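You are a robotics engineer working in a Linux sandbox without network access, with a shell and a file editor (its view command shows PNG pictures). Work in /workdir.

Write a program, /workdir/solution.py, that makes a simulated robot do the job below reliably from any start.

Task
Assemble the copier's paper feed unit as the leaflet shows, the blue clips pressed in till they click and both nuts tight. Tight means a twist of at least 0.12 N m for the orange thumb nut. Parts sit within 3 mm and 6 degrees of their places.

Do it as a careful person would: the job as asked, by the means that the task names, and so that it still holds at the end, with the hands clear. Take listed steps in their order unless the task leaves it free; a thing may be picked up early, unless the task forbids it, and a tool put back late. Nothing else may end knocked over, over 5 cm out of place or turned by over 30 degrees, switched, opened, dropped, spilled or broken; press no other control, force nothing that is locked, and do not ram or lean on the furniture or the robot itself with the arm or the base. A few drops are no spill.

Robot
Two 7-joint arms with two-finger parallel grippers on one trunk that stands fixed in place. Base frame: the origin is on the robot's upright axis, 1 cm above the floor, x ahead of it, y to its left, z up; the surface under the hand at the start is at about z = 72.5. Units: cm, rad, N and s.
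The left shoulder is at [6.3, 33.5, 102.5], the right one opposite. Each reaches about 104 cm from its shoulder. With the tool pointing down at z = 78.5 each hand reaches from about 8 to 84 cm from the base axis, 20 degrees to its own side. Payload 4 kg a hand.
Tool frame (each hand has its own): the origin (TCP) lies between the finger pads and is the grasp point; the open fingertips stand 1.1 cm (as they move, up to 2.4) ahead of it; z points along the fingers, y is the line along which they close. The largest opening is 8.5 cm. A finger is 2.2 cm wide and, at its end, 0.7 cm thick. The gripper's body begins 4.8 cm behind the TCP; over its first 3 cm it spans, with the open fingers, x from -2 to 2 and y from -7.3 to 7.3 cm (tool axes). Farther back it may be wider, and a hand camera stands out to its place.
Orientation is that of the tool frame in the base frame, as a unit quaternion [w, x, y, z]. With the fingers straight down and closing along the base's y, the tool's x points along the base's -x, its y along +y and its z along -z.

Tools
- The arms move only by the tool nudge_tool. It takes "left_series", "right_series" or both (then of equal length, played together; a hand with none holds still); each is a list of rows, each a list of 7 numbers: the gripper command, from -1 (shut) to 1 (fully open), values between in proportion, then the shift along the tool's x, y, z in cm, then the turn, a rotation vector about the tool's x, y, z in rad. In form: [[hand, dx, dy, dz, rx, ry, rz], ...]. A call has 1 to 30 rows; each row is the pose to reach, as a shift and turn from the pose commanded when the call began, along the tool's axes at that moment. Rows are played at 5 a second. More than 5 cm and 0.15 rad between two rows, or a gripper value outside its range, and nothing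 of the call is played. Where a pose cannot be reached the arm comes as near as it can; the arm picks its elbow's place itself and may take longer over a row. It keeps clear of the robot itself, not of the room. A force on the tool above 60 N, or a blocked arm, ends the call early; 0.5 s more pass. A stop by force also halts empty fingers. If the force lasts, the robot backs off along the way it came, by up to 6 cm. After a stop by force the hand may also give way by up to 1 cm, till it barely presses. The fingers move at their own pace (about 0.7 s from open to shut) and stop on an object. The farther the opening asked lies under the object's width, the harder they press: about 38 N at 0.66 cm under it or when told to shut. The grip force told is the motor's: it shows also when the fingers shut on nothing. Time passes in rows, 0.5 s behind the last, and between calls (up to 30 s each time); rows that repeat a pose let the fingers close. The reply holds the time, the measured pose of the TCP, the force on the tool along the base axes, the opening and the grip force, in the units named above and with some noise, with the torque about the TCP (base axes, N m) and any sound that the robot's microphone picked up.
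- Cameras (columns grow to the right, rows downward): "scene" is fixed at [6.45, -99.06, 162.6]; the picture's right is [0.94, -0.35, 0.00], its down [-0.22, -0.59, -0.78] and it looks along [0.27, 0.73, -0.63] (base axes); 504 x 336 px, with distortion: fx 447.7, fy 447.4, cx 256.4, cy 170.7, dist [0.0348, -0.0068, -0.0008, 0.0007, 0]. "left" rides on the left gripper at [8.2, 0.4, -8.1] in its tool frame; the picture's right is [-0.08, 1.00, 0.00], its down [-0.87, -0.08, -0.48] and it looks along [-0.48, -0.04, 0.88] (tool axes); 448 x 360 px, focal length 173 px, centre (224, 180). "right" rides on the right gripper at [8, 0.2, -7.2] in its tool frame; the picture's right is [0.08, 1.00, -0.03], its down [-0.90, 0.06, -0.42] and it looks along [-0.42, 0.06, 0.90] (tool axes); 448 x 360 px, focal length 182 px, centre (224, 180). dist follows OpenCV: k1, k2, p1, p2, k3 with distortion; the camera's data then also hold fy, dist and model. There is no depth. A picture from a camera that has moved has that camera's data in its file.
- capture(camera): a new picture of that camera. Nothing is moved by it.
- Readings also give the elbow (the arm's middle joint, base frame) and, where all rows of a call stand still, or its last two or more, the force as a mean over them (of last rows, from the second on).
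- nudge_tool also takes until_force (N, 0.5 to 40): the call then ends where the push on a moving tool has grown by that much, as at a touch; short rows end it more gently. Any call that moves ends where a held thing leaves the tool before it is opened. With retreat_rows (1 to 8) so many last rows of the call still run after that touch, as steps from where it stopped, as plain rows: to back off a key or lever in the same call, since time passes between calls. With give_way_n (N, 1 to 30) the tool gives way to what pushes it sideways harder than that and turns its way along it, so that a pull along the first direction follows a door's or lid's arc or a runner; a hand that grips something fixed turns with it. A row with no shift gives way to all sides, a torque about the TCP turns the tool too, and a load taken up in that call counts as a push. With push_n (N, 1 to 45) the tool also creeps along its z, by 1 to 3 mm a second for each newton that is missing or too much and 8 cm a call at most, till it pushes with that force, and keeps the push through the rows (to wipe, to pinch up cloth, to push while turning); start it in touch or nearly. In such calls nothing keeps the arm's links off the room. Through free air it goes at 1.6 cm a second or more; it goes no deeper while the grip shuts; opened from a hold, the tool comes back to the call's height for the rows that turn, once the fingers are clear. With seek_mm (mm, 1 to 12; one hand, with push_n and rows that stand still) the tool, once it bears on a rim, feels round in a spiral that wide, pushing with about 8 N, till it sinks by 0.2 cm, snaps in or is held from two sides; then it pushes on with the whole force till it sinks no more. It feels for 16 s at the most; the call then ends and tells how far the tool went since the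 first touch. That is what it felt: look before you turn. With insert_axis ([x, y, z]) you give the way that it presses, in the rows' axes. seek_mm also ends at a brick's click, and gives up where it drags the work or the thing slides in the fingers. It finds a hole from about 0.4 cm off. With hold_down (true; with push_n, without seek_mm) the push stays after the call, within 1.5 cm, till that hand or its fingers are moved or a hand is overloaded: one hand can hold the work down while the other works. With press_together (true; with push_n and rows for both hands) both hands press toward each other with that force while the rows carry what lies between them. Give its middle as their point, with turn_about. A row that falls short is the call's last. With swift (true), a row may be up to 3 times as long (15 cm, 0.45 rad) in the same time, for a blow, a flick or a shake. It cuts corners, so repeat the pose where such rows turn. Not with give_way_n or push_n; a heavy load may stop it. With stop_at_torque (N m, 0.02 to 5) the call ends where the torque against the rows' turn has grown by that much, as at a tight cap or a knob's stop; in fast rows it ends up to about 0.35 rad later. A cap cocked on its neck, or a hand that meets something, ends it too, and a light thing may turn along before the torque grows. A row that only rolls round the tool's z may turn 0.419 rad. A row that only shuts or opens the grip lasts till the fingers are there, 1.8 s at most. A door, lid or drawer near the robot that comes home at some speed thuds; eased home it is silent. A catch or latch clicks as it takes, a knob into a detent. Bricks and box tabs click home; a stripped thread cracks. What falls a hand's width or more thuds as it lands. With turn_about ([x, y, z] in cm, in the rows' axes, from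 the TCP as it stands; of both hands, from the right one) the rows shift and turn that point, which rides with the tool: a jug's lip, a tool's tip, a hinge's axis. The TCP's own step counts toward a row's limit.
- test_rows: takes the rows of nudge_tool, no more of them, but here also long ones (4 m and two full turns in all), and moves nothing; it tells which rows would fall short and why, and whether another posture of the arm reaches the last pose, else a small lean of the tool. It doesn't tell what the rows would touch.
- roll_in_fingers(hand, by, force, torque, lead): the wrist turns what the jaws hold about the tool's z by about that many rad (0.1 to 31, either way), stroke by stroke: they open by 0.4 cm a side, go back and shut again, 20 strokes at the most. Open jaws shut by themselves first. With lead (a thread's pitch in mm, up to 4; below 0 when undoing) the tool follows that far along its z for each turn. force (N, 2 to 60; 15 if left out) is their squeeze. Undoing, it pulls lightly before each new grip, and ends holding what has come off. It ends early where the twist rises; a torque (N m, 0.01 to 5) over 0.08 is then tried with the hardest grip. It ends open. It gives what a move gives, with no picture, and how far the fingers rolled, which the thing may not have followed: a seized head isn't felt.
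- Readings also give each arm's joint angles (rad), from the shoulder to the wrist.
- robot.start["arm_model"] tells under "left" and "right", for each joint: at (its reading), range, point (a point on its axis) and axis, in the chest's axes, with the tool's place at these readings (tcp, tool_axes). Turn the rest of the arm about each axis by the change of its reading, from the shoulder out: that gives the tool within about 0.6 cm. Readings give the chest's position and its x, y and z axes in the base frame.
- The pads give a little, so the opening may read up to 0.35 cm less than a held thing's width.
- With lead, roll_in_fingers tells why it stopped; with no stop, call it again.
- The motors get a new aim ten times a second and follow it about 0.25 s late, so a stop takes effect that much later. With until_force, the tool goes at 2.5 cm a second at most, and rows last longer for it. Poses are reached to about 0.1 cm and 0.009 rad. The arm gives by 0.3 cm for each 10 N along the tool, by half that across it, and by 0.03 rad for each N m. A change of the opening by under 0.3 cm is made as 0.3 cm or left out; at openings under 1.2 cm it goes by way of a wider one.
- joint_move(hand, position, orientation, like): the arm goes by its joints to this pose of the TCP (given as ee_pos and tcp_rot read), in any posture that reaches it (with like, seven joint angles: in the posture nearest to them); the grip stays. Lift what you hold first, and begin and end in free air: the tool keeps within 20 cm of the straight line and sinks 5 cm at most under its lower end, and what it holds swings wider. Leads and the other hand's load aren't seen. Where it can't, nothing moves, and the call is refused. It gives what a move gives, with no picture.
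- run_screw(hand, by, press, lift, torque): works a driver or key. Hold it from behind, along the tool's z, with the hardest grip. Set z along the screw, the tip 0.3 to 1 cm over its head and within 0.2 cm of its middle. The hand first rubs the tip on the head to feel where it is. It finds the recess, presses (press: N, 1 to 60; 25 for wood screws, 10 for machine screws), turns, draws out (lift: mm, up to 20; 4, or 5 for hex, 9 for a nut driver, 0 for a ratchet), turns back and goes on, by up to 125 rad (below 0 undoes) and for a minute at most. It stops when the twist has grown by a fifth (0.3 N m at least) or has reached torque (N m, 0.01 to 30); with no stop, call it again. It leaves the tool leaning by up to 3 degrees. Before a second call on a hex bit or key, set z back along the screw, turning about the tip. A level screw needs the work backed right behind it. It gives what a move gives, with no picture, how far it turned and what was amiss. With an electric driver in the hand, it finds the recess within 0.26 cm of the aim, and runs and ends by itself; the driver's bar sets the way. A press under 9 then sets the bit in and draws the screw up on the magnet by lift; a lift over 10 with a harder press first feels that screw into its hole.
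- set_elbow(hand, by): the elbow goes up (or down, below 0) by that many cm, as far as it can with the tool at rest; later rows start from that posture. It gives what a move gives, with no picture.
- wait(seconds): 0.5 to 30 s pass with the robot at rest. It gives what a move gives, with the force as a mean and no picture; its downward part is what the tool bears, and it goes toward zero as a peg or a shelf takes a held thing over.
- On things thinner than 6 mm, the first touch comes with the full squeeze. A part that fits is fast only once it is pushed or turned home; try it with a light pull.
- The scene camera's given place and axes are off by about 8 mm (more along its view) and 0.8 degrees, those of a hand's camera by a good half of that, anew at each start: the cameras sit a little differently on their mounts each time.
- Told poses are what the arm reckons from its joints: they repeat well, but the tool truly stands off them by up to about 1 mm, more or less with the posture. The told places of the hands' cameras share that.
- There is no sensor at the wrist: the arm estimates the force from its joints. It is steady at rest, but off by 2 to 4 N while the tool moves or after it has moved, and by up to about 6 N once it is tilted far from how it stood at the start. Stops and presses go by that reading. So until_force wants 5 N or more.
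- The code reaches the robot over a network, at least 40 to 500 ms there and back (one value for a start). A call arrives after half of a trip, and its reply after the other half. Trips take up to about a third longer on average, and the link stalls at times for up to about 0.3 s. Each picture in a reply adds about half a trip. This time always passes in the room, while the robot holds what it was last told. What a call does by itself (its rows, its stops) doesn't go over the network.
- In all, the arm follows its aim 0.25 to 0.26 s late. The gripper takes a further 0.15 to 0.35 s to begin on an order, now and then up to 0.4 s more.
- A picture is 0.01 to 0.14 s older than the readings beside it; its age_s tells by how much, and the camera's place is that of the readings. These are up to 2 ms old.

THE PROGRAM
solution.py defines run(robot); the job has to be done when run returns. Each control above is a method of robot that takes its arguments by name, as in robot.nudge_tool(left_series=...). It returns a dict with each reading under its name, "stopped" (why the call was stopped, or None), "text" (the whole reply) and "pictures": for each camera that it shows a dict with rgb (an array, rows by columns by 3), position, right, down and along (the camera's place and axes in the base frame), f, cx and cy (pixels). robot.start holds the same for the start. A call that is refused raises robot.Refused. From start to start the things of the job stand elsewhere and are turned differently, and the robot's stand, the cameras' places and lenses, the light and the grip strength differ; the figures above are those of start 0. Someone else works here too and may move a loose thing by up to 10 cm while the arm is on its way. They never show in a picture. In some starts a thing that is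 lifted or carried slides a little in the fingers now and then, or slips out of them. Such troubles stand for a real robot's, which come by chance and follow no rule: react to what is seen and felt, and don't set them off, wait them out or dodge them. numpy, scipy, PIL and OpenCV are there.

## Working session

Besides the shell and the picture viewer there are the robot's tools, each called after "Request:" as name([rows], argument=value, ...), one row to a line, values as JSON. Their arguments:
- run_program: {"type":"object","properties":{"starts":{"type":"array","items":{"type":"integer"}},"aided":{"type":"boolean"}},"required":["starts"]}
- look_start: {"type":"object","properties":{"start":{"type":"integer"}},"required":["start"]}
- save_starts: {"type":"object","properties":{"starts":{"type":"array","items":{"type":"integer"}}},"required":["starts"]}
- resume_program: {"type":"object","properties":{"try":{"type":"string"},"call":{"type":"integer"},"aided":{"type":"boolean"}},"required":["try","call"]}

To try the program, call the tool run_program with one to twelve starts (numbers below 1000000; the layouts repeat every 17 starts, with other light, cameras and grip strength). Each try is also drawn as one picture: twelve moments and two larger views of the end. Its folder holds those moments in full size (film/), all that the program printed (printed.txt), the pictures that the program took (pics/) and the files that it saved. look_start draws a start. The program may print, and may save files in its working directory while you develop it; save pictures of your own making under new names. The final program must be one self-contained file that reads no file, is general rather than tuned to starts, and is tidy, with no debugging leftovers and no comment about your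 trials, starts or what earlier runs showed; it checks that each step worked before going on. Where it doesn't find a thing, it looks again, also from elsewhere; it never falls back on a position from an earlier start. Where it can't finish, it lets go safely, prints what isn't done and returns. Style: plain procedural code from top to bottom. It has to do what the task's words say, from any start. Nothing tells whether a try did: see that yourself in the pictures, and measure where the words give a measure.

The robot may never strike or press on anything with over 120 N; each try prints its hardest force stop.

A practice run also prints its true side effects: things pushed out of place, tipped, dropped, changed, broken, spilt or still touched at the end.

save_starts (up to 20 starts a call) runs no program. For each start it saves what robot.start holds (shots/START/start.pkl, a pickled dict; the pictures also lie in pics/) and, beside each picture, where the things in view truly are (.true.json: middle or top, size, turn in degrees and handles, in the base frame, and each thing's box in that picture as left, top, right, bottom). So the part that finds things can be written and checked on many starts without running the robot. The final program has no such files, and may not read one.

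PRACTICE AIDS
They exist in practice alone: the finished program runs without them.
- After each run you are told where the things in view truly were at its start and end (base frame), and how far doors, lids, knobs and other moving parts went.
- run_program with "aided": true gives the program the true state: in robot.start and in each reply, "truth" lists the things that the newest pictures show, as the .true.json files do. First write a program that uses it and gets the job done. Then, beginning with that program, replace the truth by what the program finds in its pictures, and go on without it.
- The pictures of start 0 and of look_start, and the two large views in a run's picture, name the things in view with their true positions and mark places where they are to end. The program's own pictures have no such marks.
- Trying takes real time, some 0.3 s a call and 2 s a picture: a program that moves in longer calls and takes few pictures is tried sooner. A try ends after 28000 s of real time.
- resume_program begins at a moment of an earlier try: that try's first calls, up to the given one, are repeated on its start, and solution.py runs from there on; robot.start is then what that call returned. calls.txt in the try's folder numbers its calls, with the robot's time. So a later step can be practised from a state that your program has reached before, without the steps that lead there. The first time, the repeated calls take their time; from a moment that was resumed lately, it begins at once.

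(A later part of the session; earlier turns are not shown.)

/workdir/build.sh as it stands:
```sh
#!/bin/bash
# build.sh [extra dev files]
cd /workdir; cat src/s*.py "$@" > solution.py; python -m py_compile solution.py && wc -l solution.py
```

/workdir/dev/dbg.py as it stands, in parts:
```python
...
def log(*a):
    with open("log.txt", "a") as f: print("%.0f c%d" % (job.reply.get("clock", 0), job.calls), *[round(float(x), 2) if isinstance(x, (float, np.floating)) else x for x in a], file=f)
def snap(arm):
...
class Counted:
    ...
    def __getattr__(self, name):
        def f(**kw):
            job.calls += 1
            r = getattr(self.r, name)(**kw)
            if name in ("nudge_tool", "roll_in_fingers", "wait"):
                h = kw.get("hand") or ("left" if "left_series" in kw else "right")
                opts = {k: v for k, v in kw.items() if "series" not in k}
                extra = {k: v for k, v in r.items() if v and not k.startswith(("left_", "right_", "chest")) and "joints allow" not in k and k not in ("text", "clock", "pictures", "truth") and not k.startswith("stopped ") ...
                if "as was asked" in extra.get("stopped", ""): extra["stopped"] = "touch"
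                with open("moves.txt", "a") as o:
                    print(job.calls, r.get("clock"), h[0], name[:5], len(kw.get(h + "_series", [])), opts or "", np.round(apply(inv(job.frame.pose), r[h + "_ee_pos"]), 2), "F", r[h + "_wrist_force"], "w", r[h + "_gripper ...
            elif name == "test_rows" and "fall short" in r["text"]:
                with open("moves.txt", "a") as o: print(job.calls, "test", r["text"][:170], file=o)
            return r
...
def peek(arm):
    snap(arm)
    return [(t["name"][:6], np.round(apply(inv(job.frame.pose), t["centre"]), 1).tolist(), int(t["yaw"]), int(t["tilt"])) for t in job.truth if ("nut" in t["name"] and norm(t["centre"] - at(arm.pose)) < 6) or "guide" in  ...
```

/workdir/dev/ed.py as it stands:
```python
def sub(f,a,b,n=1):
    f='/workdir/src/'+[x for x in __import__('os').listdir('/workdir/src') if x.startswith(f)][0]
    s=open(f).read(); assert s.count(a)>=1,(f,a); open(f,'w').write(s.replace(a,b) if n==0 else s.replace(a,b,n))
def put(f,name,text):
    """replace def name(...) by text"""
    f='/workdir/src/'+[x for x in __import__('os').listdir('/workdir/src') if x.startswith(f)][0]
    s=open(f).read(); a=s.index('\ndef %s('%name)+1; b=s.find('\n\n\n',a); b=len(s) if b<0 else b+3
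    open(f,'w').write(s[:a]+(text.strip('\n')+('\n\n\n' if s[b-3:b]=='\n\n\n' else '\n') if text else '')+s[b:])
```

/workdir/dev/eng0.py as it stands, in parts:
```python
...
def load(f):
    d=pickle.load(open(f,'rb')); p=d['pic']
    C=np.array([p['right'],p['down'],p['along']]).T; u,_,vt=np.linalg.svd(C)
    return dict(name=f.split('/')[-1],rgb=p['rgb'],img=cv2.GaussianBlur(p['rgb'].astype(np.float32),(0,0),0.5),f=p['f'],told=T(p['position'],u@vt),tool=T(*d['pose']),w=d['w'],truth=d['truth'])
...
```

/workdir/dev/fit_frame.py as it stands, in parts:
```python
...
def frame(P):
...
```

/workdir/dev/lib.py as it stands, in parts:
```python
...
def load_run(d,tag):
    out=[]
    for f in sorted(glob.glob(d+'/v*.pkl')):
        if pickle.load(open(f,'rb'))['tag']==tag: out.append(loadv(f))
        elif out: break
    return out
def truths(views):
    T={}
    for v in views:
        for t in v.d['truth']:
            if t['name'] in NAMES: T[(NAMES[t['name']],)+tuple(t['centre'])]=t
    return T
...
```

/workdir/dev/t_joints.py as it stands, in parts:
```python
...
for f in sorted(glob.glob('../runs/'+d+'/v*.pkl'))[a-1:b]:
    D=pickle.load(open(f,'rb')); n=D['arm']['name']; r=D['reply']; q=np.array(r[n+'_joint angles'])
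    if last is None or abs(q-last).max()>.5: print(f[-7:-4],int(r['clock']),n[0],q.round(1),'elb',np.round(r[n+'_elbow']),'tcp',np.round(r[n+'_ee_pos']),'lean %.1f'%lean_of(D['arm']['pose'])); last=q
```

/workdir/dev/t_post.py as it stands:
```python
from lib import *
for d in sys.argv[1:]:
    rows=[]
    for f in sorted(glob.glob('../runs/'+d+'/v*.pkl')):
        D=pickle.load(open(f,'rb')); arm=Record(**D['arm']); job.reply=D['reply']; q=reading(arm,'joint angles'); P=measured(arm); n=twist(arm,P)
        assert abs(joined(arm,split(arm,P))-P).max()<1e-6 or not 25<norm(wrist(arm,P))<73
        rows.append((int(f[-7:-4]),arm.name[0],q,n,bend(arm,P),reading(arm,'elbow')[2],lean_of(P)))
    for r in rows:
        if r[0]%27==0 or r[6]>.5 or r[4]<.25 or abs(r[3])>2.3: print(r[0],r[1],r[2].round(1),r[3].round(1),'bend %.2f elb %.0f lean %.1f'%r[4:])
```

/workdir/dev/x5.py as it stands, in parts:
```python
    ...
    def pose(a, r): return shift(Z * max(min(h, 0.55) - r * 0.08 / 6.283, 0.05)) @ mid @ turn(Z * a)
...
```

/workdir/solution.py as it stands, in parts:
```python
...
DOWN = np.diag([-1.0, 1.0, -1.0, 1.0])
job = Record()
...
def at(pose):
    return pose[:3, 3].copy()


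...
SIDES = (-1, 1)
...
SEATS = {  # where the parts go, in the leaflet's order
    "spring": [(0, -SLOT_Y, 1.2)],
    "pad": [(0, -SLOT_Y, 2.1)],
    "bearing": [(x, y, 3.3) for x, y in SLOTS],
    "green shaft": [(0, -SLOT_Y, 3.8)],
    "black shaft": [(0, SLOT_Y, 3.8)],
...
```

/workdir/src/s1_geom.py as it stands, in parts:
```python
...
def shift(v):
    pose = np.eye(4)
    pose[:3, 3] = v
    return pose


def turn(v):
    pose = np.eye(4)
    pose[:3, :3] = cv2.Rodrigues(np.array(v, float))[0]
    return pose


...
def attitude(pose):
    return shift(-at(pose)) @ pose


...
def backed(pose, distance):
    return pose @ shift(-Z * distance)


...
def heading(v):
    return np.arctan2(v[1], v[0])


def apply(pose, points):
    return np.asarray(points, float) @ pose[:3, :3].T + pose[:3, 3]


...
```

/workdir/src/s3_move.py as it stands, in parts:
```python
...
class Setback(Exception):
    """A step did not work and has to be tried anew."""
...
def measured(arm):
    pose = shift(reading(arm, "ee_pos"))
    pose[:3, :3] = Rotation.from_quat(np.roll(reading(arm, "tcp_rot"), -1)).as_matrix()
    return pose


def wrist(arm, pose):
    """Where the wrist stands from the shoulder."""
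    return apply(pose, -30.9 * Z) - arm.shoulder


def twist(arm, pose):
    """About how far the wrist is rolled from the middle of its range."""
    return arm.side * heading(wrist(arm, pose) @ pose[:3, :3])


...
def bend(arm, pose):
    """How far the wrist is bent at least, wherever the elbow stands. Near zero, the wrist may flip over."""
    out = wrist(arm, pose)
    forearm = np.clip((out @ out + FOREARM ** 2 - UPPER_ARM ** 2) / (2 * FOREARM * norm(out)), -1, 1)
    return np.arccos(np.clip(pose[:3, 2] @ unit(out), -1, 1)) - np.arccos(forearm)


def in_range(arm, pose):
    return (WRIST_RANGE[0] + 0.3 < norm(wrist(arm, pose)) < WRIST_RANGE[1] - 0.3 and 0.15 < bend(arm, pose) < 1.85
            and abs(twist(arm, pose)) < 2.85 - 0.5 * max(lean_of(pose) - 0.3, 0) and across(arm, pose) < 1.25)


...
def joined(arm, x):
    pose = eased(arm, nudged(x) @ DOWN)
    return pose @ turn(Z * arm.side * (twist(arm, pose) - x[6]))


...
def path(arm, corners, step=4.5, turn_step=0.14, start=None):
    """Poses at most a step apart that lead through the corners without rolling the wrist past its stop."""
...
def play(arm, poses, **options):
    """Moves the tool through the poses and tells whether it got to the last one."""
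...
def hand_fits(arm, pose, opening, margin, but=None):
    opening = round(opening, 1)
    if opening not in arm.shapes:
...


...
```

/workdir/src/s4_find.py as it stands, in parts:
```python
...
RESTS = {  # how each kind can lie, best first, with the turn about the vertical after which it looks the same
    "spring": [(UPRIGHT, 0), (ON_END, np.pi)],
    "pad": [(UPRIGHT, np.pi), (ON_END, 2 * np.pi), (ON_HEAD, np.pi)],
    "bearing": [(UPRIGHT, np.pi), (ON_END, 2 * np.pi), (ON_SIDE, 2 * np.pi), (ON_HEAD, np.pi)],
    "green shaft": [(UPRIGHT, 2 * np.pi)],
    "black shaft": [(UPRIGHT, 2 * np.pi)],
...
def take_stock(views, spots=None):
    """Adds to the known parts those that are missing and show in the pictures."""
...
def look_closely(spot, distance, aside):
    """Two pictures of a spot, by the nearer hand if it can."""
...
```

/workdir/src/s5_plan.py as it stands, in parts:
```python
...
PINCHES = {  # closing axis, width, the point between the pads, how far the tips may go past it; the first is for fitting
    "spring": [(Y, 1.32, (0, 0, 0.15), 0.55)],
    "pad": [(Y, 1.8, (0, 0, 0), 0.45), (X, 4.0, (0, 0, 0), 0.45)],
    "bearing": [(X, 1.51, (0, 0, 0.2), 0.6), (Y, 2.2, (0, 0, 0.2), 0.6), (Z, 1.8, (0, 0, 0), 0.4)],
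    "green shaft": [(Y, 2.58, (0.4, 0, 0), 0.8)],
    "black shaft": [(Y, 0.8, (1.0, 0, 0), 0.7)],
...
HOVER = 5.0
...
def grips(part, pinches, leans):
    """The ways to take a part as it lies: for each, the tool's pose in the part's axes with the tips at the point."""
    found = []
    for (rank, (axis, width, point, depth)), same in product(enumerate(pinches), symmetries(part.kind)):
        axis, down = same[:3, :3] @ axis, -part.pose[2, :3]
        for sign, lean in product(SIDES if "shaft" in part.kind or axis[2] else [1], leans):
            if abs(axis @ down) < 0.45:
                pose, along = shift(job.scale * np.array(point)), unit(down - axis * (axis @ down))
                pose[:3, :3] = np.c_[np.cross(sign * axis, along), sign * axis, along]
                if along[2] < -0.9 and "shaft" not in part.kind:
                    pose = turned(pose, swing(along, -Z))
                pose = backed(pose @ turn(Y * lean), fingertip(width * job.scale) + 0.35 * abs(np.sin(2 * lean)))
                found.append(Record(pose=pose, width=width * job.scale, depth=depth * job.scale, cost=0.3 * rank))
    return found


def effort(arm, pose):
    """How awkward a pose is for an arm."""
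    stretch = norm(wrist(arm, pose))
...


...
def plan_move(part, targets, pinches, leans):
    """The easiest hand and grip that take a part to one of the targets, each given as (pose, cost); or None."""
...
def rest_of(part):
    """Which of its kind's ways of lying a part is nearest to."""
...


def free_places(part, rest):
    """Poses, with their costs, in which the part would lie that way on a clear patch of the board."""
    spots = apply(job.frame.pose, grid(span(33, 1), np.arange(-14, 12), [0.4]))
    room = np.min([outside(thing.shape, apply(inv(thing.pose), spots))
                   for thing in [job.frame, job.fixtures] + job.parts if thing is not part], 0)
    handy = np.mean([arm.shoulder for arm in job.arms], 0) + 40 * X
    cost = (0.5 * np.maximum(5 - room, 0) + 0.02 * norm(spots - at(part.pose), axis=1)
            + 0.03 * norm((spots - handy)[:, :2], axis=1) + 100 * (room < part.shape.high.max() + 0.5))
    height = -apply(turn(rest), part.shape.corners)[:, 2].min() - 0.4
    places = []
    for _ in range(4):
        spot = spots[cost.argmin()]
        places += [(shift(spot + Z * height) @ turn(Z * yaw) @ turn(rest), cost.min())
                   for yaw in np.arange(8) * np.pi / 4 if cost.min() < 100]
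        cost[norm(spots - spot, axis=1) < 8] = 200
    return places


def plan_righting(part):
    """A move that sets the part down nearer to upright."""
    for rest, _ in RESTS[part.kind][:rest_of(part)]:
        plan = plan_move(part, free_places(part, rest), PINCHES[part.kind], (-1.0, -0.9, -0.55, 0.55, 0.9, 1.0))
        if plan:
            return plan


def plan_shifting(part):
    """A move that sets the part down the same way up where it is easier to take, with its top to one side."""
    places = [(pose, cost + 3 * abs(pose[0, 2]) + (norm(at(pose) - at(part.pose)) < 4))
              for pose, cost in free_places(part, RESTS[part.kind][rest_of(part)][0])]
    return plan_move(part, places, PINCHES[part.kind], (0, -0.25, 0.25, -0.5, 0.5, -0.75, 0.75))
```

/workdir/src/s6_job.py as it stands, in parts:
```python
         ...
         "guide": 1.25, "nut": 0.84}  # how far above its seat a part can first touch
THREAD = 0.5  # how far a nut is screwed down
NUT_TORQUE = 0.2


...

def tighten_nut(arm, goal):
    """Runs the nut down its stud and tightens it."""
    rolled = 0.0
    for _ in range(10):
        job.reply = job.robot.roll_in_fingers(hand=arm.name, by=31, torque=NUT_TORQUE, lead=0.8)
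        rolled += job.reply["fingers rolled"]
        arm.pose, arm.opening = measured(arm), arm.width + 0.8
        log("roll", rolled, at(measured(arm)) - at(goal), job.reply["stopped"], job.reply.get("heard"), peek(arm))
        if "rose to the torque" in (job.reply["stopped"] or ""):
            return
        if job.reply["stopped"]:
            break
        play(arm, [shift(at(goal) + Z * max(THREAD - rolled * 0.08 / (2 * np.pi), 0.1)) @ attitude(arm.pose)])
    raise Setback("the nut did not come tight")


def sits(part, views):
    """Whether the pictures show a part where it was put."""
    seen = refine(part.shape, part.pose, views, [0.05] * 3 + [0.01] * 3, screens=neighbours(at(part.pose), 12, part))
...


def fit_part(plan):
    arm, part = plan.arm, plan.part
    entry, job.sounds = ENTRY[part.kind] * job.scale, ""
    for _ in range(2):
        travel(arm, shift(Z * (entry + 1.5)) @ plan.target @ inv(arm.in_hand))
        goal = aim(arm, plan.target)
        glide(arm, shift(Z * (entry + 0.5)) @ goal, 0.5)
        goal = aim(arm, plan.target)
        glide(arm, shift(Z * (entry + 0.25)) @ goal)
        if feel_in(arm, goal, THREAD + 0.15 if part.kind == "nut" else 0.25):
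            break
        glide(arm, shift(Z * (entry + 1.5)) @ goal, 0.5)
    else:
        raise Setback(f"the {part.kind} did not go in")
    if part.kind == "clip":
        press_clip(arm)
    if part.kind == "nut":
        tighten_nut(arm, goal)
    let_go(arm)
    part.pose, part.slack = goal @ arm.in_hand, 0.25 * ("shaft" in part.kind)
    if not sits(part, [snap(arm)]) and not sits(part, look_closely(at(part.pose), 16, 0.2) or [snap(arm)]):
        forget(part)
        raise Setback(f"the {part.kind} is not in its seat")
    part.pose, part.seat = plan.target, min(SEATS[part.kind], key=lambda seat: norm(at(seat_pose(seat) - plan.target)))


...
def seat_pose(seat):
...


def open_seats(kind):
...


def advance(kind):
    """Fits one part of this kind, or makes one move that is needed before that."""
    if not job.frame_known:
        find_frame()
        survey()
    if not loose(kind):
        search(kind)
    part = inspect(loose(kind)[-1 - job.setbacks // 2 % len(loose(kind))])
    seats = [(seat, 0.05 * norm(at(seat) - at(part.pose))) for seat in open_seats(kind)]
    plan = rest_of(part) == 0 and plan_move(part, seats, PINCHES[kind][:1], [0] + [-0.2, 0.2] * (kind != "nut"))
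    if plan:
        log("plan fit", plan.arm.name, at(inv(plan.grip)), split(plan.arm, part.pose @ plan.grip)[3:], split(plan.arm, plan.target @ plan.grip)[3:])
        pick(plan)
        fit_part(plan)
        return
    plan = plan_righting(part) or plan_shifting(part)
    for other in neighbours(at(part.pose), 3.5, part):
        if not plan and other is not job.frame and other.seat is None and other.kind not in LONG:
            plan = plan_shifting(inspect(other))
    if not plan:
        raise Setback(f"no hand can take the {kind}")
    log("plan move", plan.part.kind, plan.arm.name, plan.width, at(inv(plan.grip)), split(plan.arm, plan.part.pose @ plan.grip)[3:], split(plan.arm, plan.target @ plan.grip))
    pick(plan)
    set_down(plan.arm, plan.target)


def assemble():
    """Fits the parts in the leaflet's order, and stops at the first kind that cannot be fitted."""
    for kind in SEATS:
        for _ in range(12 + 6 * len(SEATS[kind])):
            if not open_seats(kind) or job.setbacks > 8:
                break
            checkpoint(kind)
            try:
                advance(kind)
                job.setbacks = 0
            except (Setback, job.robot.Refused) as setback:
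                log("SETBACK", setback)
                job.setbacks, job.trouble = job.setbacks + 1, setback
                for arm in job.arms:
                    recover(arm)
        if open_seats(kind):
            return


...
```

```bash
cd /workdir/dev && cat > e_.py <<'E'
from ed import *
sub('s3','return arm.side * heading(wrist(arm, pose) @ pose[:3, :3])','return -arm.side * heading(wrist(arm, pose) @ pose[:3, :3])')
sub('s3','turn(Z * arm.side * (twist(arm, pose) - x[6]))','turn(Z * arm.side * (x[6] - twist(arm, pose)))')
E
python e_.py; python t_post.py 014_start13 | head -5 | cut -c1-130; cd ../runs; grep -B6 -A4 "fingers m" 014_start2/log.txt | cut -c1-210; grep -c "fingers m" 014_start*/log.txt; grep -h " roll " 014_start{0,2,5,8,13}/log.txt | cut -c1-150 | head -40
```

```text
1 r [ 0.   0.4 -0.7  1.4  0.3  1.4  2.4] 2.6 bend 1.38 elb 142 lean 0.0
2 l [-0.1  0.3 -0.4  1.5  0.1  1.3  2.9] 3.0 bend 1.33 elb 143 lean 0.0
3 r [ 0.   0.4 -0.7  1.4  0.3  1.4  2.4] 2.6 bend 1.38 elb 142 lean 0.0
4 r [ 0.4  1.2 -0.5  0.4  0.5  1.6  2.5] 2.7 bend 1.59 elb 120 lean 0.0
5 r [ 0.4  0.8 -0.5  1.3  0.7  0.9  2.1] 2.6 bend 0.80 elb 132 lean 0.3
469 c350 sits clip 92 [ 0.026 -0.027 -0.014] 2.22 0.73 T[0.0, -0.1, 0.1] t0
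469 c350 == clip cpu 50
474 c356 inspect clip 94 ([-16.14, -4.3, 0.73], 1, 96, 3.0, 0.73, 'T[0.0, -0.1, -0.0] t96')
474 c357 plan move clip left 1.73 [0.151 0.    3.088] [ 0.54  -0.72   0.    -2.498] [38.928 11.858 76.922 -0.78   0.     0.    -1.571]
479 c359 hover 95 [ 0.044  0.023 -0.   ] 0.91 1.13
484 c362 grip 0.92 1.73 0.1
486 c363 SETBACK the fingers missed the clip
488 c364 == clip cpu 51
492 c370 inspect clip 97 ([-17.64, -4.76, 1.7], 3, 108, -2.9, 0.21, 'T[-7.7, -4.0, -1.0] t96')
492 c370 SETBACK the clip is not where it was
494 c371 == clip cpu 52
--
736 c536 == clip cpu 61
746 c548 stock clip [2.9, 0.0, 0.0] 0
756 c555 inspect clip 135 ([-13.81, -12.57, 0.61], 1, 96, 2.8, 0.7, 'T[0.1, -0.1, 0.1] t96')
756 c556 plan move clip left 1.73 [-1.237  0.     1.942] [-0.    -0.     0.    -5.596] [38.928  8.557 76.278  0.     0.    -0.    -4.712]
762 c558 hover 136 [ 0.143  0.066 -0.   ] 0.91 0.45
767 c561 grip 2.39 1.73 57.7
768 c562 SETBACK the fingers missed the clip
770 c563 == clip cpu 64
776 c569 inspect clip 138 ([-13.7, -12.52, 0.63], 1, 96, 2.9, 0.75, 'T[0.1, -0.1, 0.1] t96')
776 c570 plan move clip left 1.73 [-1.237  0.     1.872] [-0.    -0.     0.    -5.562] [38.928  8.557 76.208  0.     0.    -0.    -4.712]
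782 c572 hover 139 [ 0.133  0.065 -0.   ] 0.93 0.7
014_start0/log.txt:0
014_start1/log.txt:8
014_start13/log.txt:0
014_start2/log.txt:2
014_start5/log.txt:0
014_start8/log.txt:1
994 c685 roll 0.3 14.66 14.66 [0.027 0.021 0.434] None None [('paper ', [0.0, -0.0, 5.8], -84, 0), ('orange', [6.6, 0.1, 6.7], 74, 0)]
1067 c688 roll 0.3 15.53 30.19 [-0.033  0.021  0.154] None None [('paper ', [0.0, -0.0, 5.8], -84, 0), ('orange', [6.6, 0.1, 6.5], -97, 0)]
1129 c691 roll 0.3 9.44 39.64 [-0.013  0.011  0.074] the twist at the wrist rose to the torque asked for None [('paper ', [0.0, 0.1, 5.8], -84, 0), ('
1142 c694 roll 0.3 0.02 39.65 [-0.053  0.011  0.074] the twist at the wrist rose to the torque asked for None [('paper ', [0.0, 0.1, 5.8], -84, 0), ('
1194 c697 roll 0.4 3.19 42.85 [ 0.067 -0.019 -0.036] the twist at the wrist rose to the torque asked for None [('paper ', [0.0, 0.1, 5.8], -84, 0), ('
1229 c700 roll 0.4 2.85 45.69 [ 0.077 -0.039  0.114] the twist at the wrist rose to the torque asked for None [('paper ', [0.0, 0.1, 5.8], -84, 0), ('
1322 c726 roll 0.3 14.66 14.66 [-0.029 -0.024  0.21 ] None None [('paper ', [0.0, -0.0, 5.8], -84, 0), ('orange', [-6.6, -0.0, 6.7], -77, 0)]
1395 c729 roll 0.3 15.71 30.37 [-0.119  0.096  0.13 ] None None [('paper ', [0.0, -0.0, 5.8], -84, 0), ('orange', [-6.6, -0.0, 6.5], 103, 0)]
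1449 c732 roll 0.3 8.99 39.36 [0.001 0.076 0.07 ] the twist at the wrist rose to the torque asked for None [('paper ', [0.0, -0.0, 5.8], -84, 0), ('or
1511 c735 roll 0.5 10.14 49.5 [0.041 0.066 0.09 ] None None [('paper ', [0.0, -0.0, 5.8], -85, 0), ('orange', [-6.6, 0.1, 6.4], -94, 0)]
1543 c738 roll 0.7 4.0 53.49 [ 0.021 -0.014  0.13 ] None None [('paper ', [0.0, -0.0, 5.8], -85, 0), ('orange', [-6.6, 0.1, 6.4], -96, 0)]
1566 c741 roll 1.0 4.0 57.49 [0.091 0.136 0.11 ] None None [('paper ', [0.0, -0.0, 5.8], -85, 0), ('orange', [-6.6, 0.1, 6.4], -97, 0)]
1587 c744 roll 1.5 4.0 61.49 [0.071 0.066 0.17 ] None None [('paper ', [0.0, -0.0, 5.8], -85, 0), ('orange', [-6.6, 0.1, 6.4], -98, 0)]
990 c677 roll 0.3 16.75 16.75 [ 0.083 -0.108  0.286] None None [('paper ', [0.0, -0.0, 6.0], 91, 0), ('orange', [6.8, -0.1, 6.8], 45, 0)]
1064 c680 roll 0.3 15.71 32.46 [ 0.043 -0.078  0.066] None None [('paper ', [0.0, -0.0, 6.0], 91, 0), ('orange', [6.8, -0.1, 6.6], -143, 0)]
1104 c683 roll 0.3 4.71 37.17 [ 0.023 -0.078  0.036] the twist at the wrist rose to the torque asked for None [('paper ', [0.0, -0.0, 6.0], 91, 0), ('
1117 c686 roll 0.3 0.19 37.37 [ 0.003 -0.068  0.106] the twist at the wrist rose to the torque asked for None [('paper ', [0.0, -0.0, 6.0], 91, 0), ('
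1133 c689 roll 0.4 0.45 37.82 [ 0.013 -0.078  0.096] the twist at the wrist rose to the torque asked for None [('paper ', [0.0, -0.0, 6.0], 90, 0), ('
1146 c692 roll 0.4 0.02 37.84 [ 0.063 -0.058  0.116] the twist at the wrist rose to the torque asked for None [('paper ', [0.0, -0.0, 6.0], 91, 0), ('
1239 c716 roll 0.3 16.58 16.58 [-0.009 -0.017  0.161] None None [('paper ', [0.0, -0.0, 6.0], 91, 0), ('orange', [-6.7, -0.1, 6.8], -151, 0)]
1312 c719 roll 0.3 15.71 32.29 [-0.059  0.033  0.101] None None [('paper ', [0.0, -0.0, 6.0], 91, 0), ('orange', [-6.7, -0.1, 6.6], 29, 0)]
1352 c722 roll 0.3 4.99 37.28 [-0.059  0.053  0.031] the twist at the wrist rose to the torque asked for None [('paper ', [0.0, -0.0, 6.0], 91, 0), ('
1365 c725 roll 0.5 0.02 37.3 [-0.019  0.033  0.171] the twist at the wrist rose to the torque asked for None [('paper ', [0.0, -0.0, 6.0], 91, 0), ('o
1379 c728 roll 0.7 0.28 37.58 [0.001 0.033 0.041] the twist at the wrist rose to the torque asked for None [('paper ', [0.0, -0.0, 6.0], 91, 0), ('ora
1396 c731 roll 1.0 0.93 38.5 [-0.069  0.093  0.101] the twist at the wrist rose to the torque asked for None [('paper ', [0.0, -0.0, 6.0], 91, 0), ('o
1470 c734 roll 1.5 11.28 49.78 [ 0.011  0.183 -0.039] None None [('paper ', [0.0, -0.0, 6.0], 91, 0), ('orange', [-6.7, -0.1, 6.5], -1, 0)]
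962 c684 roll 0.3 14.14 14.14 [ 0.077 -0.089  0.191] None None [('paper ', [0.2, -0.0, 5.8], 92, 0), ('orange', [6.7, -0.0, 6.5], -81, 0)]
1034 c687 roll 0.3 15.71 29.84 [ 0.037 -0.069  0.171] None None [('paper ', [0.2, -0.0, 5.8], 92, 0), ('orange', [6.7, -0.0, 6.3], 98, 0)]
1061 c690 roll 0.3 2.74 32.59 [ 0.087 -0.049  0.161] the twist at the wrist rose to the torque asked for None [('paper ', [0.2, -0.0, 5.8], 92, 0), ('
1134 c693 roll 0.3 7.5 40.09 [ 0.067 -0.079  0.121] None None [('paper ', [0.2, -0.0, 5.8], 92, 0), ('orange', [6.7, -0.0, 6.3], -62, 0)]
1201 c696 roll 0.3 6.14 46.23 [-0.023 -0.069 -0.029] the twist at the wrist rose to the torque asked for None [('paper ', [0.2, -0.0, 5.8], 92, 0), ('
1238 c699 roll 0.4 3.44 49.67 [ 0.107 -0.039  0.121] the twist at the wrist rose to the torque asked for None [('paper ', [0.2, -0.0, 5.8], 92, 0), ('
1269 c702 roll 0.4 3.32 52.99 [ 0.047 -0.079  0.121] it turns too hard, or the strokes slip, at about 0.31 N m None [('paper ', [0.2, -0.0, 5.8], 92, 
1357 c729 roll 0.3 14.31 14.31 [0.075 0.072 0.128] None None [('paper ', [0.2, -0.0, 5.8], 92, 0), ('orange', [-6.4, 0.0, 6.5], 100, 0)]
1429 c732 roll 0.3 15.53 29.84 [0.075 0.072 0.138] None None [('paper ', [0.2, -0.0, 5.8], 92, 0), ('orange', [-6.4, 0.0, 6.3], -67, 0)]
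1456 c735 roll 0.3 2.74 32.59 [0.065 0.052 0.058] the twist at the wrist rose to the torque asked for None [('paper ', [0.2, -0.0, 5.8], 92, 0), ('ora
1524 c738 roll 0.5 13.61 46.2 [ 0.005  0.172 -0.042] None None [('paper ', [0.2, -0.0, 5.8], 92, 0), ('orange', [-6.4, 0.0, 6.3], 139, 0)]
1554 c741 roll 0.7 4.0 50.2 [0.095 0.152 0.098] None None [('paper ', [0.2, -0.0, 5.8], 91, 0), ('orange', [-6.4, 0.0, 6.3], 138, 0)]
1575 c744 roll 1.0 4.0 54.19 [-0.015  0.072  0.028] None None [('paper ', [0.2, -0.0, 5.8], 91, 0), ('orange', [-6.4, 0.0, 6.3], 136, 0)]
1604 c747 roll 1.5 4.0 58.19 [0.065 0.072 0.088] None None [('paper ', [0.2, -0.0, 5.8], 91, 0), ('orange', [-6.4, 0.0, 6.3], 135, 0)]
```

```bash
cd /workdir/dev && cat > e_.py <<'E'
from ed import *
sub('s5','def free_places(','''def later_effort(pose):
    """How awkward it will be to take a part that lies on its side by its top."""
    tool = shift(at(pose)) @ turn(Z * heading(pose[:, 2])) @ DOWN @ turn(Y * 0.9)
    return norm(pose[:2, 2]) * min(max(effort(arm, backed(tool, by)) + 5 * (not in_range(arm, backed(tool, by)))
                                       for by in (2, 3 + HOVER)) for arm in job.arms)


def free_places(''')
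sub('s5','''        places += [(shift(spot + Z * height) @ turn(Z * yaw) @ turn(rest), cost.min())
                   for yaw in np.arange(8) * np.pi / 4 if cost.min() < 100]
''','''        poses = [shift(spot + Z * height) @ turn(Z * yaw) @ turn(rest) for yaw in np.arange(12) * np.pi / 6]
        places += [(pose, cost.min() + later_effort(pose)) for pose in poses if cost.min() < 100]
''')
put('s5','plan_shifting','''
def plan_shifting(part):
    """A move that sets the part down the same way up where it is easier to take. A clip is held by its plate."""
    places = [(pose, cost + (norm(at(pose) - at(part.pose)) < 4))
              for pose, cost in free_places(part, RESTS[part.kind][rest_of(part)][0])]
    return plan_move(part, places, PINCHES[part.kind][part.kind == "clip":], (0, -0.25, 0.25, -0.5, 0.5, -0.75, 0.75))
''')
sub('s6','''THREAD = 0.5  # how far a nut is screwed down
NUT_TORQUE = 0.2
''','''CAUGHT = {"green shaft": 0.45, "clip": 0.47, "nut": 0.65}  # how high it may bear on the sprung pad, barbs or thread
THREAD, PITCH, THREAD_TURN = 0.5, 0.08, 25.0  # how far a nut goes down, how far per turn, and the least it turns
PATIENCE = 9  # setbacks in a row
''')
sub('s6','THREAD + 0.15 if part.kind == "nut" else 0.25','CAUGHT.get(part.kind, 0.25)')
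put('s6','tighten_nut','''
def tighten_nut(arm, goal):
    """Runs the nut down its stud till the twist has risen twice, as a single rise may be noise."""
    rolled, rises = 0.0, 0
    for _ in range(10):
        torque = 0.3 if rolled < 2 * THREAD_TURN else 0.2  # weak pads slip under the higher one
        job.reply = job.robot.roll_in_fingers(hand=arm.name, by=31, torque=torque, lead=10 * PITCH)
        rolled += job.reply["fingers rolled"]
        arm.pose, arm.opening = measured(arm), arm.width + 0.8
        log("roll", rolled, at(measured(arm)) - at(goal), job.reply["stopped"], job.reply.get("heard"), peek(arm))
        if any(words in (job.reply["stopped"] or "") for words in ("rose to the torque", "turns too hard")):
            rises += 1 if rolled > THREAD_TURN else 0.5
        if rises >= 2:
            return
        play(arm, [shift(at(goal) + Z * max(THREAD - rolled * PITCH / (2 * np.pi), 0.1)) @ attitude(arm.pose)])
    job.setbacks = PATIENCE
    raise Setback("the nut did not come tight")
''')
sub('s6','job.setbacks > 8','job.setbacks >= PATIENCE')
sub('s6','''    if not sits(part, [snap(arm)]) and not sits(part, look_closely(at(part.pose), 16, 0.2) or [snap(arm)]):
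''','''    if not (part.kind in ("clip", "nut") or sits(part, [snap(arm)])
            or sits(part, look_closely(at(part.pose), 16, 0.2) or [snap(arm)])):
''')
E
python e_.py; cd ../runs; grep -h " sits " 01[234]_start*/log.txt | sed 's/\[[^]]*\]//' | awk '{k=$4; if($5=="shaft"){a=$8}else{a=$7}; print k, a}' | sort -k1,1 -k2,2n | awk '{v[$1]=v[$1]" "$2} END{for(k in v) print k":"v[k]}' | cut -c1-200
```

```text
clip: 0.67 0.67 0.67 0.68 0.73 0.73 0.75 0.76 0.77 0.77 0.78 0.78 0.79 0.79 0.79 0.79 0.81 0.81 0.81 0.81 0.82 0.82 0.83 0.83 0.84 0.84 0.84 0.87 0.88 0.89 0.89 0.9 0.9 0.91 0.95
guide: 0.8 0.81 0.81 0.84 0.87 0.88 0.91 0.91 0.91 0.91 0.92 0.93 0.95
pad: 0.5 0.58 0.59 0.6 0.6 0.61 0.63 0.65 0.69
nut: 0.62 0.73 0.74 0.86 0.87 0.89 0.89 0.89 0.89 0.9 0.9 0.9 0.9 0.91 0.91 0.91 0.92 0.94 0.95 0.98
the: badly badly badly badly badly badly badly badly
bearing: 0.73 0.74 0.75 0.77 0.85 0.85 0.86 0.87 0.87 0.88 0.89 0.89 0.89 0.9 0.9 0.9 0.9 0.91 0.92 0.92 0.92 0.92 0.92 0.93 0.93 0.93 0.93 0.93 0.93 0.94 0.94 0.95 0.96 0.97 0.98 0.99
spring: 0.62 0.63 0.65 0.69 0.72 0.76 0.77 0.79 0.8 0.82 0.83 0.85 0.86 0.89
black: 0.67 0.69 0.72 0.74 0.75 0.75 0.78 0.79 0.84
green: 0.6 0.62 0.63 0.66 0.67 0.67 0.68 0.69 0.72
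```

```bash
cd /workdir/dev && cat > t_plan.py <<'E'
from lib import *
class R:
    Refused=KeyError
    def test_rows(s,**k): return dict(text='')
import lib; lib.make_room=lambda a:0; lib.log=lambda *a:0
for d in sys.argv[1:]:
    V=load_run(d,'survey'); T=truths(V); job.parts=[]; t=time.time()
    c=d+'/stock.pkl'
    if os.path.exists(c): job.parts=[Record(**p,shape=job.shapes[p['kind']]) for p in pickle.load(open(c,'rb'))]
    else: take_stock(V); pickle.dump([{k:v for k,v in vars(p).items() if k!='shape'} for p in job.parts],open(c,'wb'))
    job.robot=R(); job.setbacks=0; job.arms=[V[-1].arm,V[0].arm]
    for a in job.arms: a.pose=a.home; job.reply[a.name+'_joint angles']=[0]*7
    out=[]; t=time.time()
    for p in sorted(job.parts,key=lambda p:list(SEATS).index(p.kind)):
        s=[]
        for k in range(6):
            plan=rest_of(p)==0 and plan_move(p,[(s_,0) for s_ in open_seats(p.kind)],PINCHES[p.kind][:1],[0,-.2,.2])
            if plan: p.pose=plan.target; p.seat=min(SEATS[p.kind], key=lambda seat: norm(at(seat_pose(seat) - plan.target))); break
            r=rest_of(p); plan=plan_righting(p) or plan_shifting(p)
            if not plan: s.append('STUCK%d@%s'%(r,apply(inv(job.frame.pose),at(p.pose)).round())); break
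            p0=p.pose; p.pose=plan.target; s.append('%d>%d%s(%.1f,%.1f)'%(r,rest_of(p),plan.arm.name[0],bend(plan.arm,p0@plan.grip),bend(plan.arm,p.pose@plan.grip)))
        if s: out.append(p.kind+':'+' '.join(s))
    print(d[8:],len(job.parts),'%.0fs'%(time.time()-t),' | '.join(out),flush=True)
E
ls ../runs | tr '\n' ' '; (python t_plan.py ../runs/014_start{0,1,2} > /tmp/p1 2>&1 &  python t_plan.py ../runs/014_start{5,8,13} > /tmp/p2 2>&1; wait); cat /tmp/p1 /tmp/p2
```

```text
002_start0 003_start0 004_start0 006_start0 007_start0 008_start0 008_start13 009_start0 009_start13 009_start8 010_start0 010_start3 011_start0 012_start0 012_start13 012_start16 012_start2 012_start5 012_start8 013_start0 013_start13 013_start17 013_start2 013_start22 013_start25 014_start0 014_start1 014_start13 014_start2 014_start5 014_start8 014_start0 15 7s clip:1>0r(0.6,0.6) | clip:1>1r(0.7,0.5) 1>1r(0.5,0.7) 1>1r(0.7,0.5) 1>1r(0.5,0.7) 1>1r(0.7,0.5) 1>1r(0.5,0.7) | clip:1>0l(1.0,0.7) | clip:1>0l(0.8,0.7)
014_start1 15 10s clip:1>1r(0.4,0.4) 1>1l(0.5,0.4) 1>0r(0.4,0.5) | clip:1>1r(0.5,0.6) 1>1r(0.3,0.5) 1>0l(0.5,0.5) | clip:1>0l(0.2,0.6) | clip:1>1r(0.2,0.5) 1>1l(0.5,0.4) 1>1l(0.4,0.5) 1>1l(0.5,0.4) 1>1l(0.4,0.5) 1>1l(0.5,0.4)
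014_start2 15 5s clip:1>0l(0.3,0.6) | clip:1>1r(0.3,0.5) 1>0r(0.8,0.7) | clip:1>0l(0.3,0.7) | clip:1>0r(1.1,0.5)
014_start5 15 8s clip:2>2l(0.3,0.6) 2>1l(0.8,1.2) 1>1r(1.0,0.7) 1>0r(0.5,0.5) | clip:1>0l(0.7,0.8) | clip:1>1l(0.2,0.5) 1>0l(0.5,1.7) | clip:1>1r(0.5,0.6) 1>0r(0.3,0.5)
014_start8 15 9s bearing:2>2r(0.5,0.5) 2>0r(1.2,0.9) | clip:1>0r(0.3,0.5) | clip:1>1r(0.9,1.0) 1>0r(0.5,0.6) | clip:1>1l(0.4,0.5) 1>1l(0.5,0.4) 1>0l(0.8,0.7) | clip:1>0r(1.2,0.6)
014_start13 15 5s bearing:0>0r(0.8,0.6) | clip:1>1r(1.0,0.7) 1>0r(0.7,0.8) | clip:1>1r(0.7,0.5) 1>0r(0.5,0.5)
```

```bash
cd /workdir/dev && cat > e_.py <<'E'
from ed import *
put('s5','later_effort','''
def later_effort(part, pose):
    """How awkward it will be to take a part by its top, if it lies on its side in this pose."""
    if abs(pose[2, 2]) > 0.9:
        return 0
    tool = shift(at(pose)) @ turn(Z * heading(pose[:, 2])) @ DOWN @ turn(Y * 0.9)
    near, far = backed(tool, 3), backed(tool, 3 + HOVER)
    return min([effort(arm, far) for arm in job.arms if in_range(arm, near) and in_range(arm, far)
                and hand_fits(arm, shift(Z * 0.7) @ near, 4, 0.2, part) and hand_fits(arm, far, 8.5, 0.7, part)],
               default=10)
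''')
sub('s5','later_effort(pose)) for','later_effort(part, pose)) for')
sub('s5','(-1.0, -0.9, -0.55, 0.55, 0.9, 1.0))','np.outer(SIDES, (0.55, 0.7, 0.9, 1.0)).ravel())')
sub('s5','''        plan = plan_move(part, free_places(part, rest), PINCHES[part.kind], np.outer(SIDES, (0.55, 0.7, 0.9, 1.0)).ravel())
''','''        plan = plan_move(part, free_places(part, rest), PINCHES[part.kind], (0.55, 0.7, 0.9, 1.0))
''')
sub('s5','(0, -0.25, 0.25, -0.5, 0.5, -0.75, 0.75))','(0, 0.25, 0.5, 0.75))')
sub('s5','else [1], leans):','else [1], np.unique(np.outer(SIDES, leans))):')
sub('s5','''        for sign, lean in product(SIDES if "shaft" in part.kind or axis[2] else [1], np.unique(np.outer(SIDES, leans))):
''','''        signs = SIDES if "shaft" in part.kind or axis[2] else [1]
        for sign, lean in product(signs, np.unique(np.outer(SIDES, leans))):
''')
sub('s6','[0] + [-0.2, 0.2] * (kind != "nut")','[0] if kind == "nut" else [0, 0.2]')
E
python e_.py; (python t_plan.py ../runs/014_start{0,1,2} ../runs/012_start16 > /tmp/p1 2>&1 &  python t_plan.py ../runs/014_start{5,8,13} ../runs/013_start{17,22,25} > /tmp/p2 2>&1; wait); cat /tmp/p1 /tmp/p2
```

```text
014_start0 15 5s clip:1>0r(0.6,0.6) | clip:1>1l(0.5,0.3) 1>0l(0.3,0.6) | clip:1>0l(0.8,0.8) | clip:1>0l(0.6,0.5)
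014_start1 15 6s clip:1>1r(0.4,0.6) 1>0r(1.2,0.3) | clip:1>0r(1.1,0.6) | clip:1>0l(0.4,0.5) | clip:1>0r(1.1,0.4)
014_start2 15 5s clip:1>0l(0.3,0.6) | clip:1>1r(0.3,0.4) 1>0r(0.4,0.7) | clip:1>0l(0.3,0.7) | clip:1>0l(1.2,0.6)
012_start16 15 7s clip:1>1l(0.8,0.8) 1>0l(0.5,0.5) | clip:1>1r(0.9,0.8) 1>0r(0.5,0.5) | clip:1>1l(0.3,0.4) 1>0l(0.6,0.5) | clip:1>1r(0.4,0.4) 1>0r(0.3,0.6)
014_start5 15 6s clip:2>1l(0.8,0.4) 1>0r(0.4,0.4) | clip:1>0l(0.4,0.5) | clip:1>1l(0.2,0.5) 1>0l(0.5,1.7) | clip:1>0l(1.5,0.5)
014_start8 15 8s bearing:2>2r(0.5,0.4) 2>0r(0.2,0.6) | clip:1>0l(1.2,0.8) | clip:1>1r(0.9,0.5) 1>0r(0.3,0.7) | clip:1>1l(0.4,0.4) 1>0l(0.6,0.8) | clip:1>0r(1.4,0.5)
014_start13 15 6s bearing:0>0r(0.8,0.6) | clip:1>1r(1.0,0.7) 1>0r(0.6,0.5) | clip:1>1r(0.7,0.5) 1>0r(0.5,0.5)
013_start17 15 5s clip:1>0l(0.8,0.8) | clip:1>0l(0.6,0.6) | clip:1>1l(0.5,0.4) 1>0l(0.3,0.6) | clip:1>0r(0.6,0.8)
013_start22 15 6s clip:2>1l(0.6,0.4) 1>0r(0.4,0.4) | clip:1>0l(1.5,0.5) | clip:1>0l(0.4,0.5) | clip:1>1l(0.2,1.0) 1>0l(0.4,0.5)
013_start25 15 7s bearing:2>1l(0.5,1.1) 1>0r(0.5,0.5) | clip:1>1r(0.9,0.5) 1>0r(0.3,0.7) | clip:1>1l(0.4,0.3) 1>0l(0.4,0.6) | clip:1>0r(1.4,0.5) | clip:1>0l(1.2,0.8)
```

```bash
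cd /workdir && python - <<'E'
s=open('dev/dbg.py').read()
s=s.replace('''r[h + "_gripper_force"], extra or "", file=o)''','''r[h + "_gripper_force"], "q", np.round(r[h + "_joint angles"], 1).tolist(), "E", round(r[h + "_elbow"][2]), extra or "", file=o)''').replace('("nudge_tool", "roll_in_fingers", "wait")','("nudge_tool", "roll_in_fingers", "wait", "joint_move")')
open('dev/dbg.py','w').write(s)
E
cat > dev/rep.sh <<'E'
#!/bin/bash
# rep.sh RUN : short report
cd /workdir/runs
for d in $1_start*; do
  echo "$d: $(tail -1 $d/log.txt | cut -c1-60) moves $(grep -c 'plan move' $d/log.txt) minElbow $(grep -o ' E [0-9]*' $d/moves.txt | sort -k2n | head -1) $(grep -o 'hardest press[^,}]*' $d/moves.txt | tail -1) rings $(grep -c ' ring ' $d/log.txt) slid $(grep -c SLID $d/log.txt)"
  grep -h -E "SETBACK|contorted| now " $d/log.txt | cut -c1-110 | head -${2:-8} | sed 's/^/    /'
  echo "    rolls $(grep ' roll ' $d/log.txt | awk '{printf "%s%s ", $4, (/rose/?"!":(/too hard/?"h":(/None None/?"":"?")))}')"
done
E
chmod +x dev/rep.sh; ./build.sh dev/dbg.py
```

```text
1535 solution.py
```

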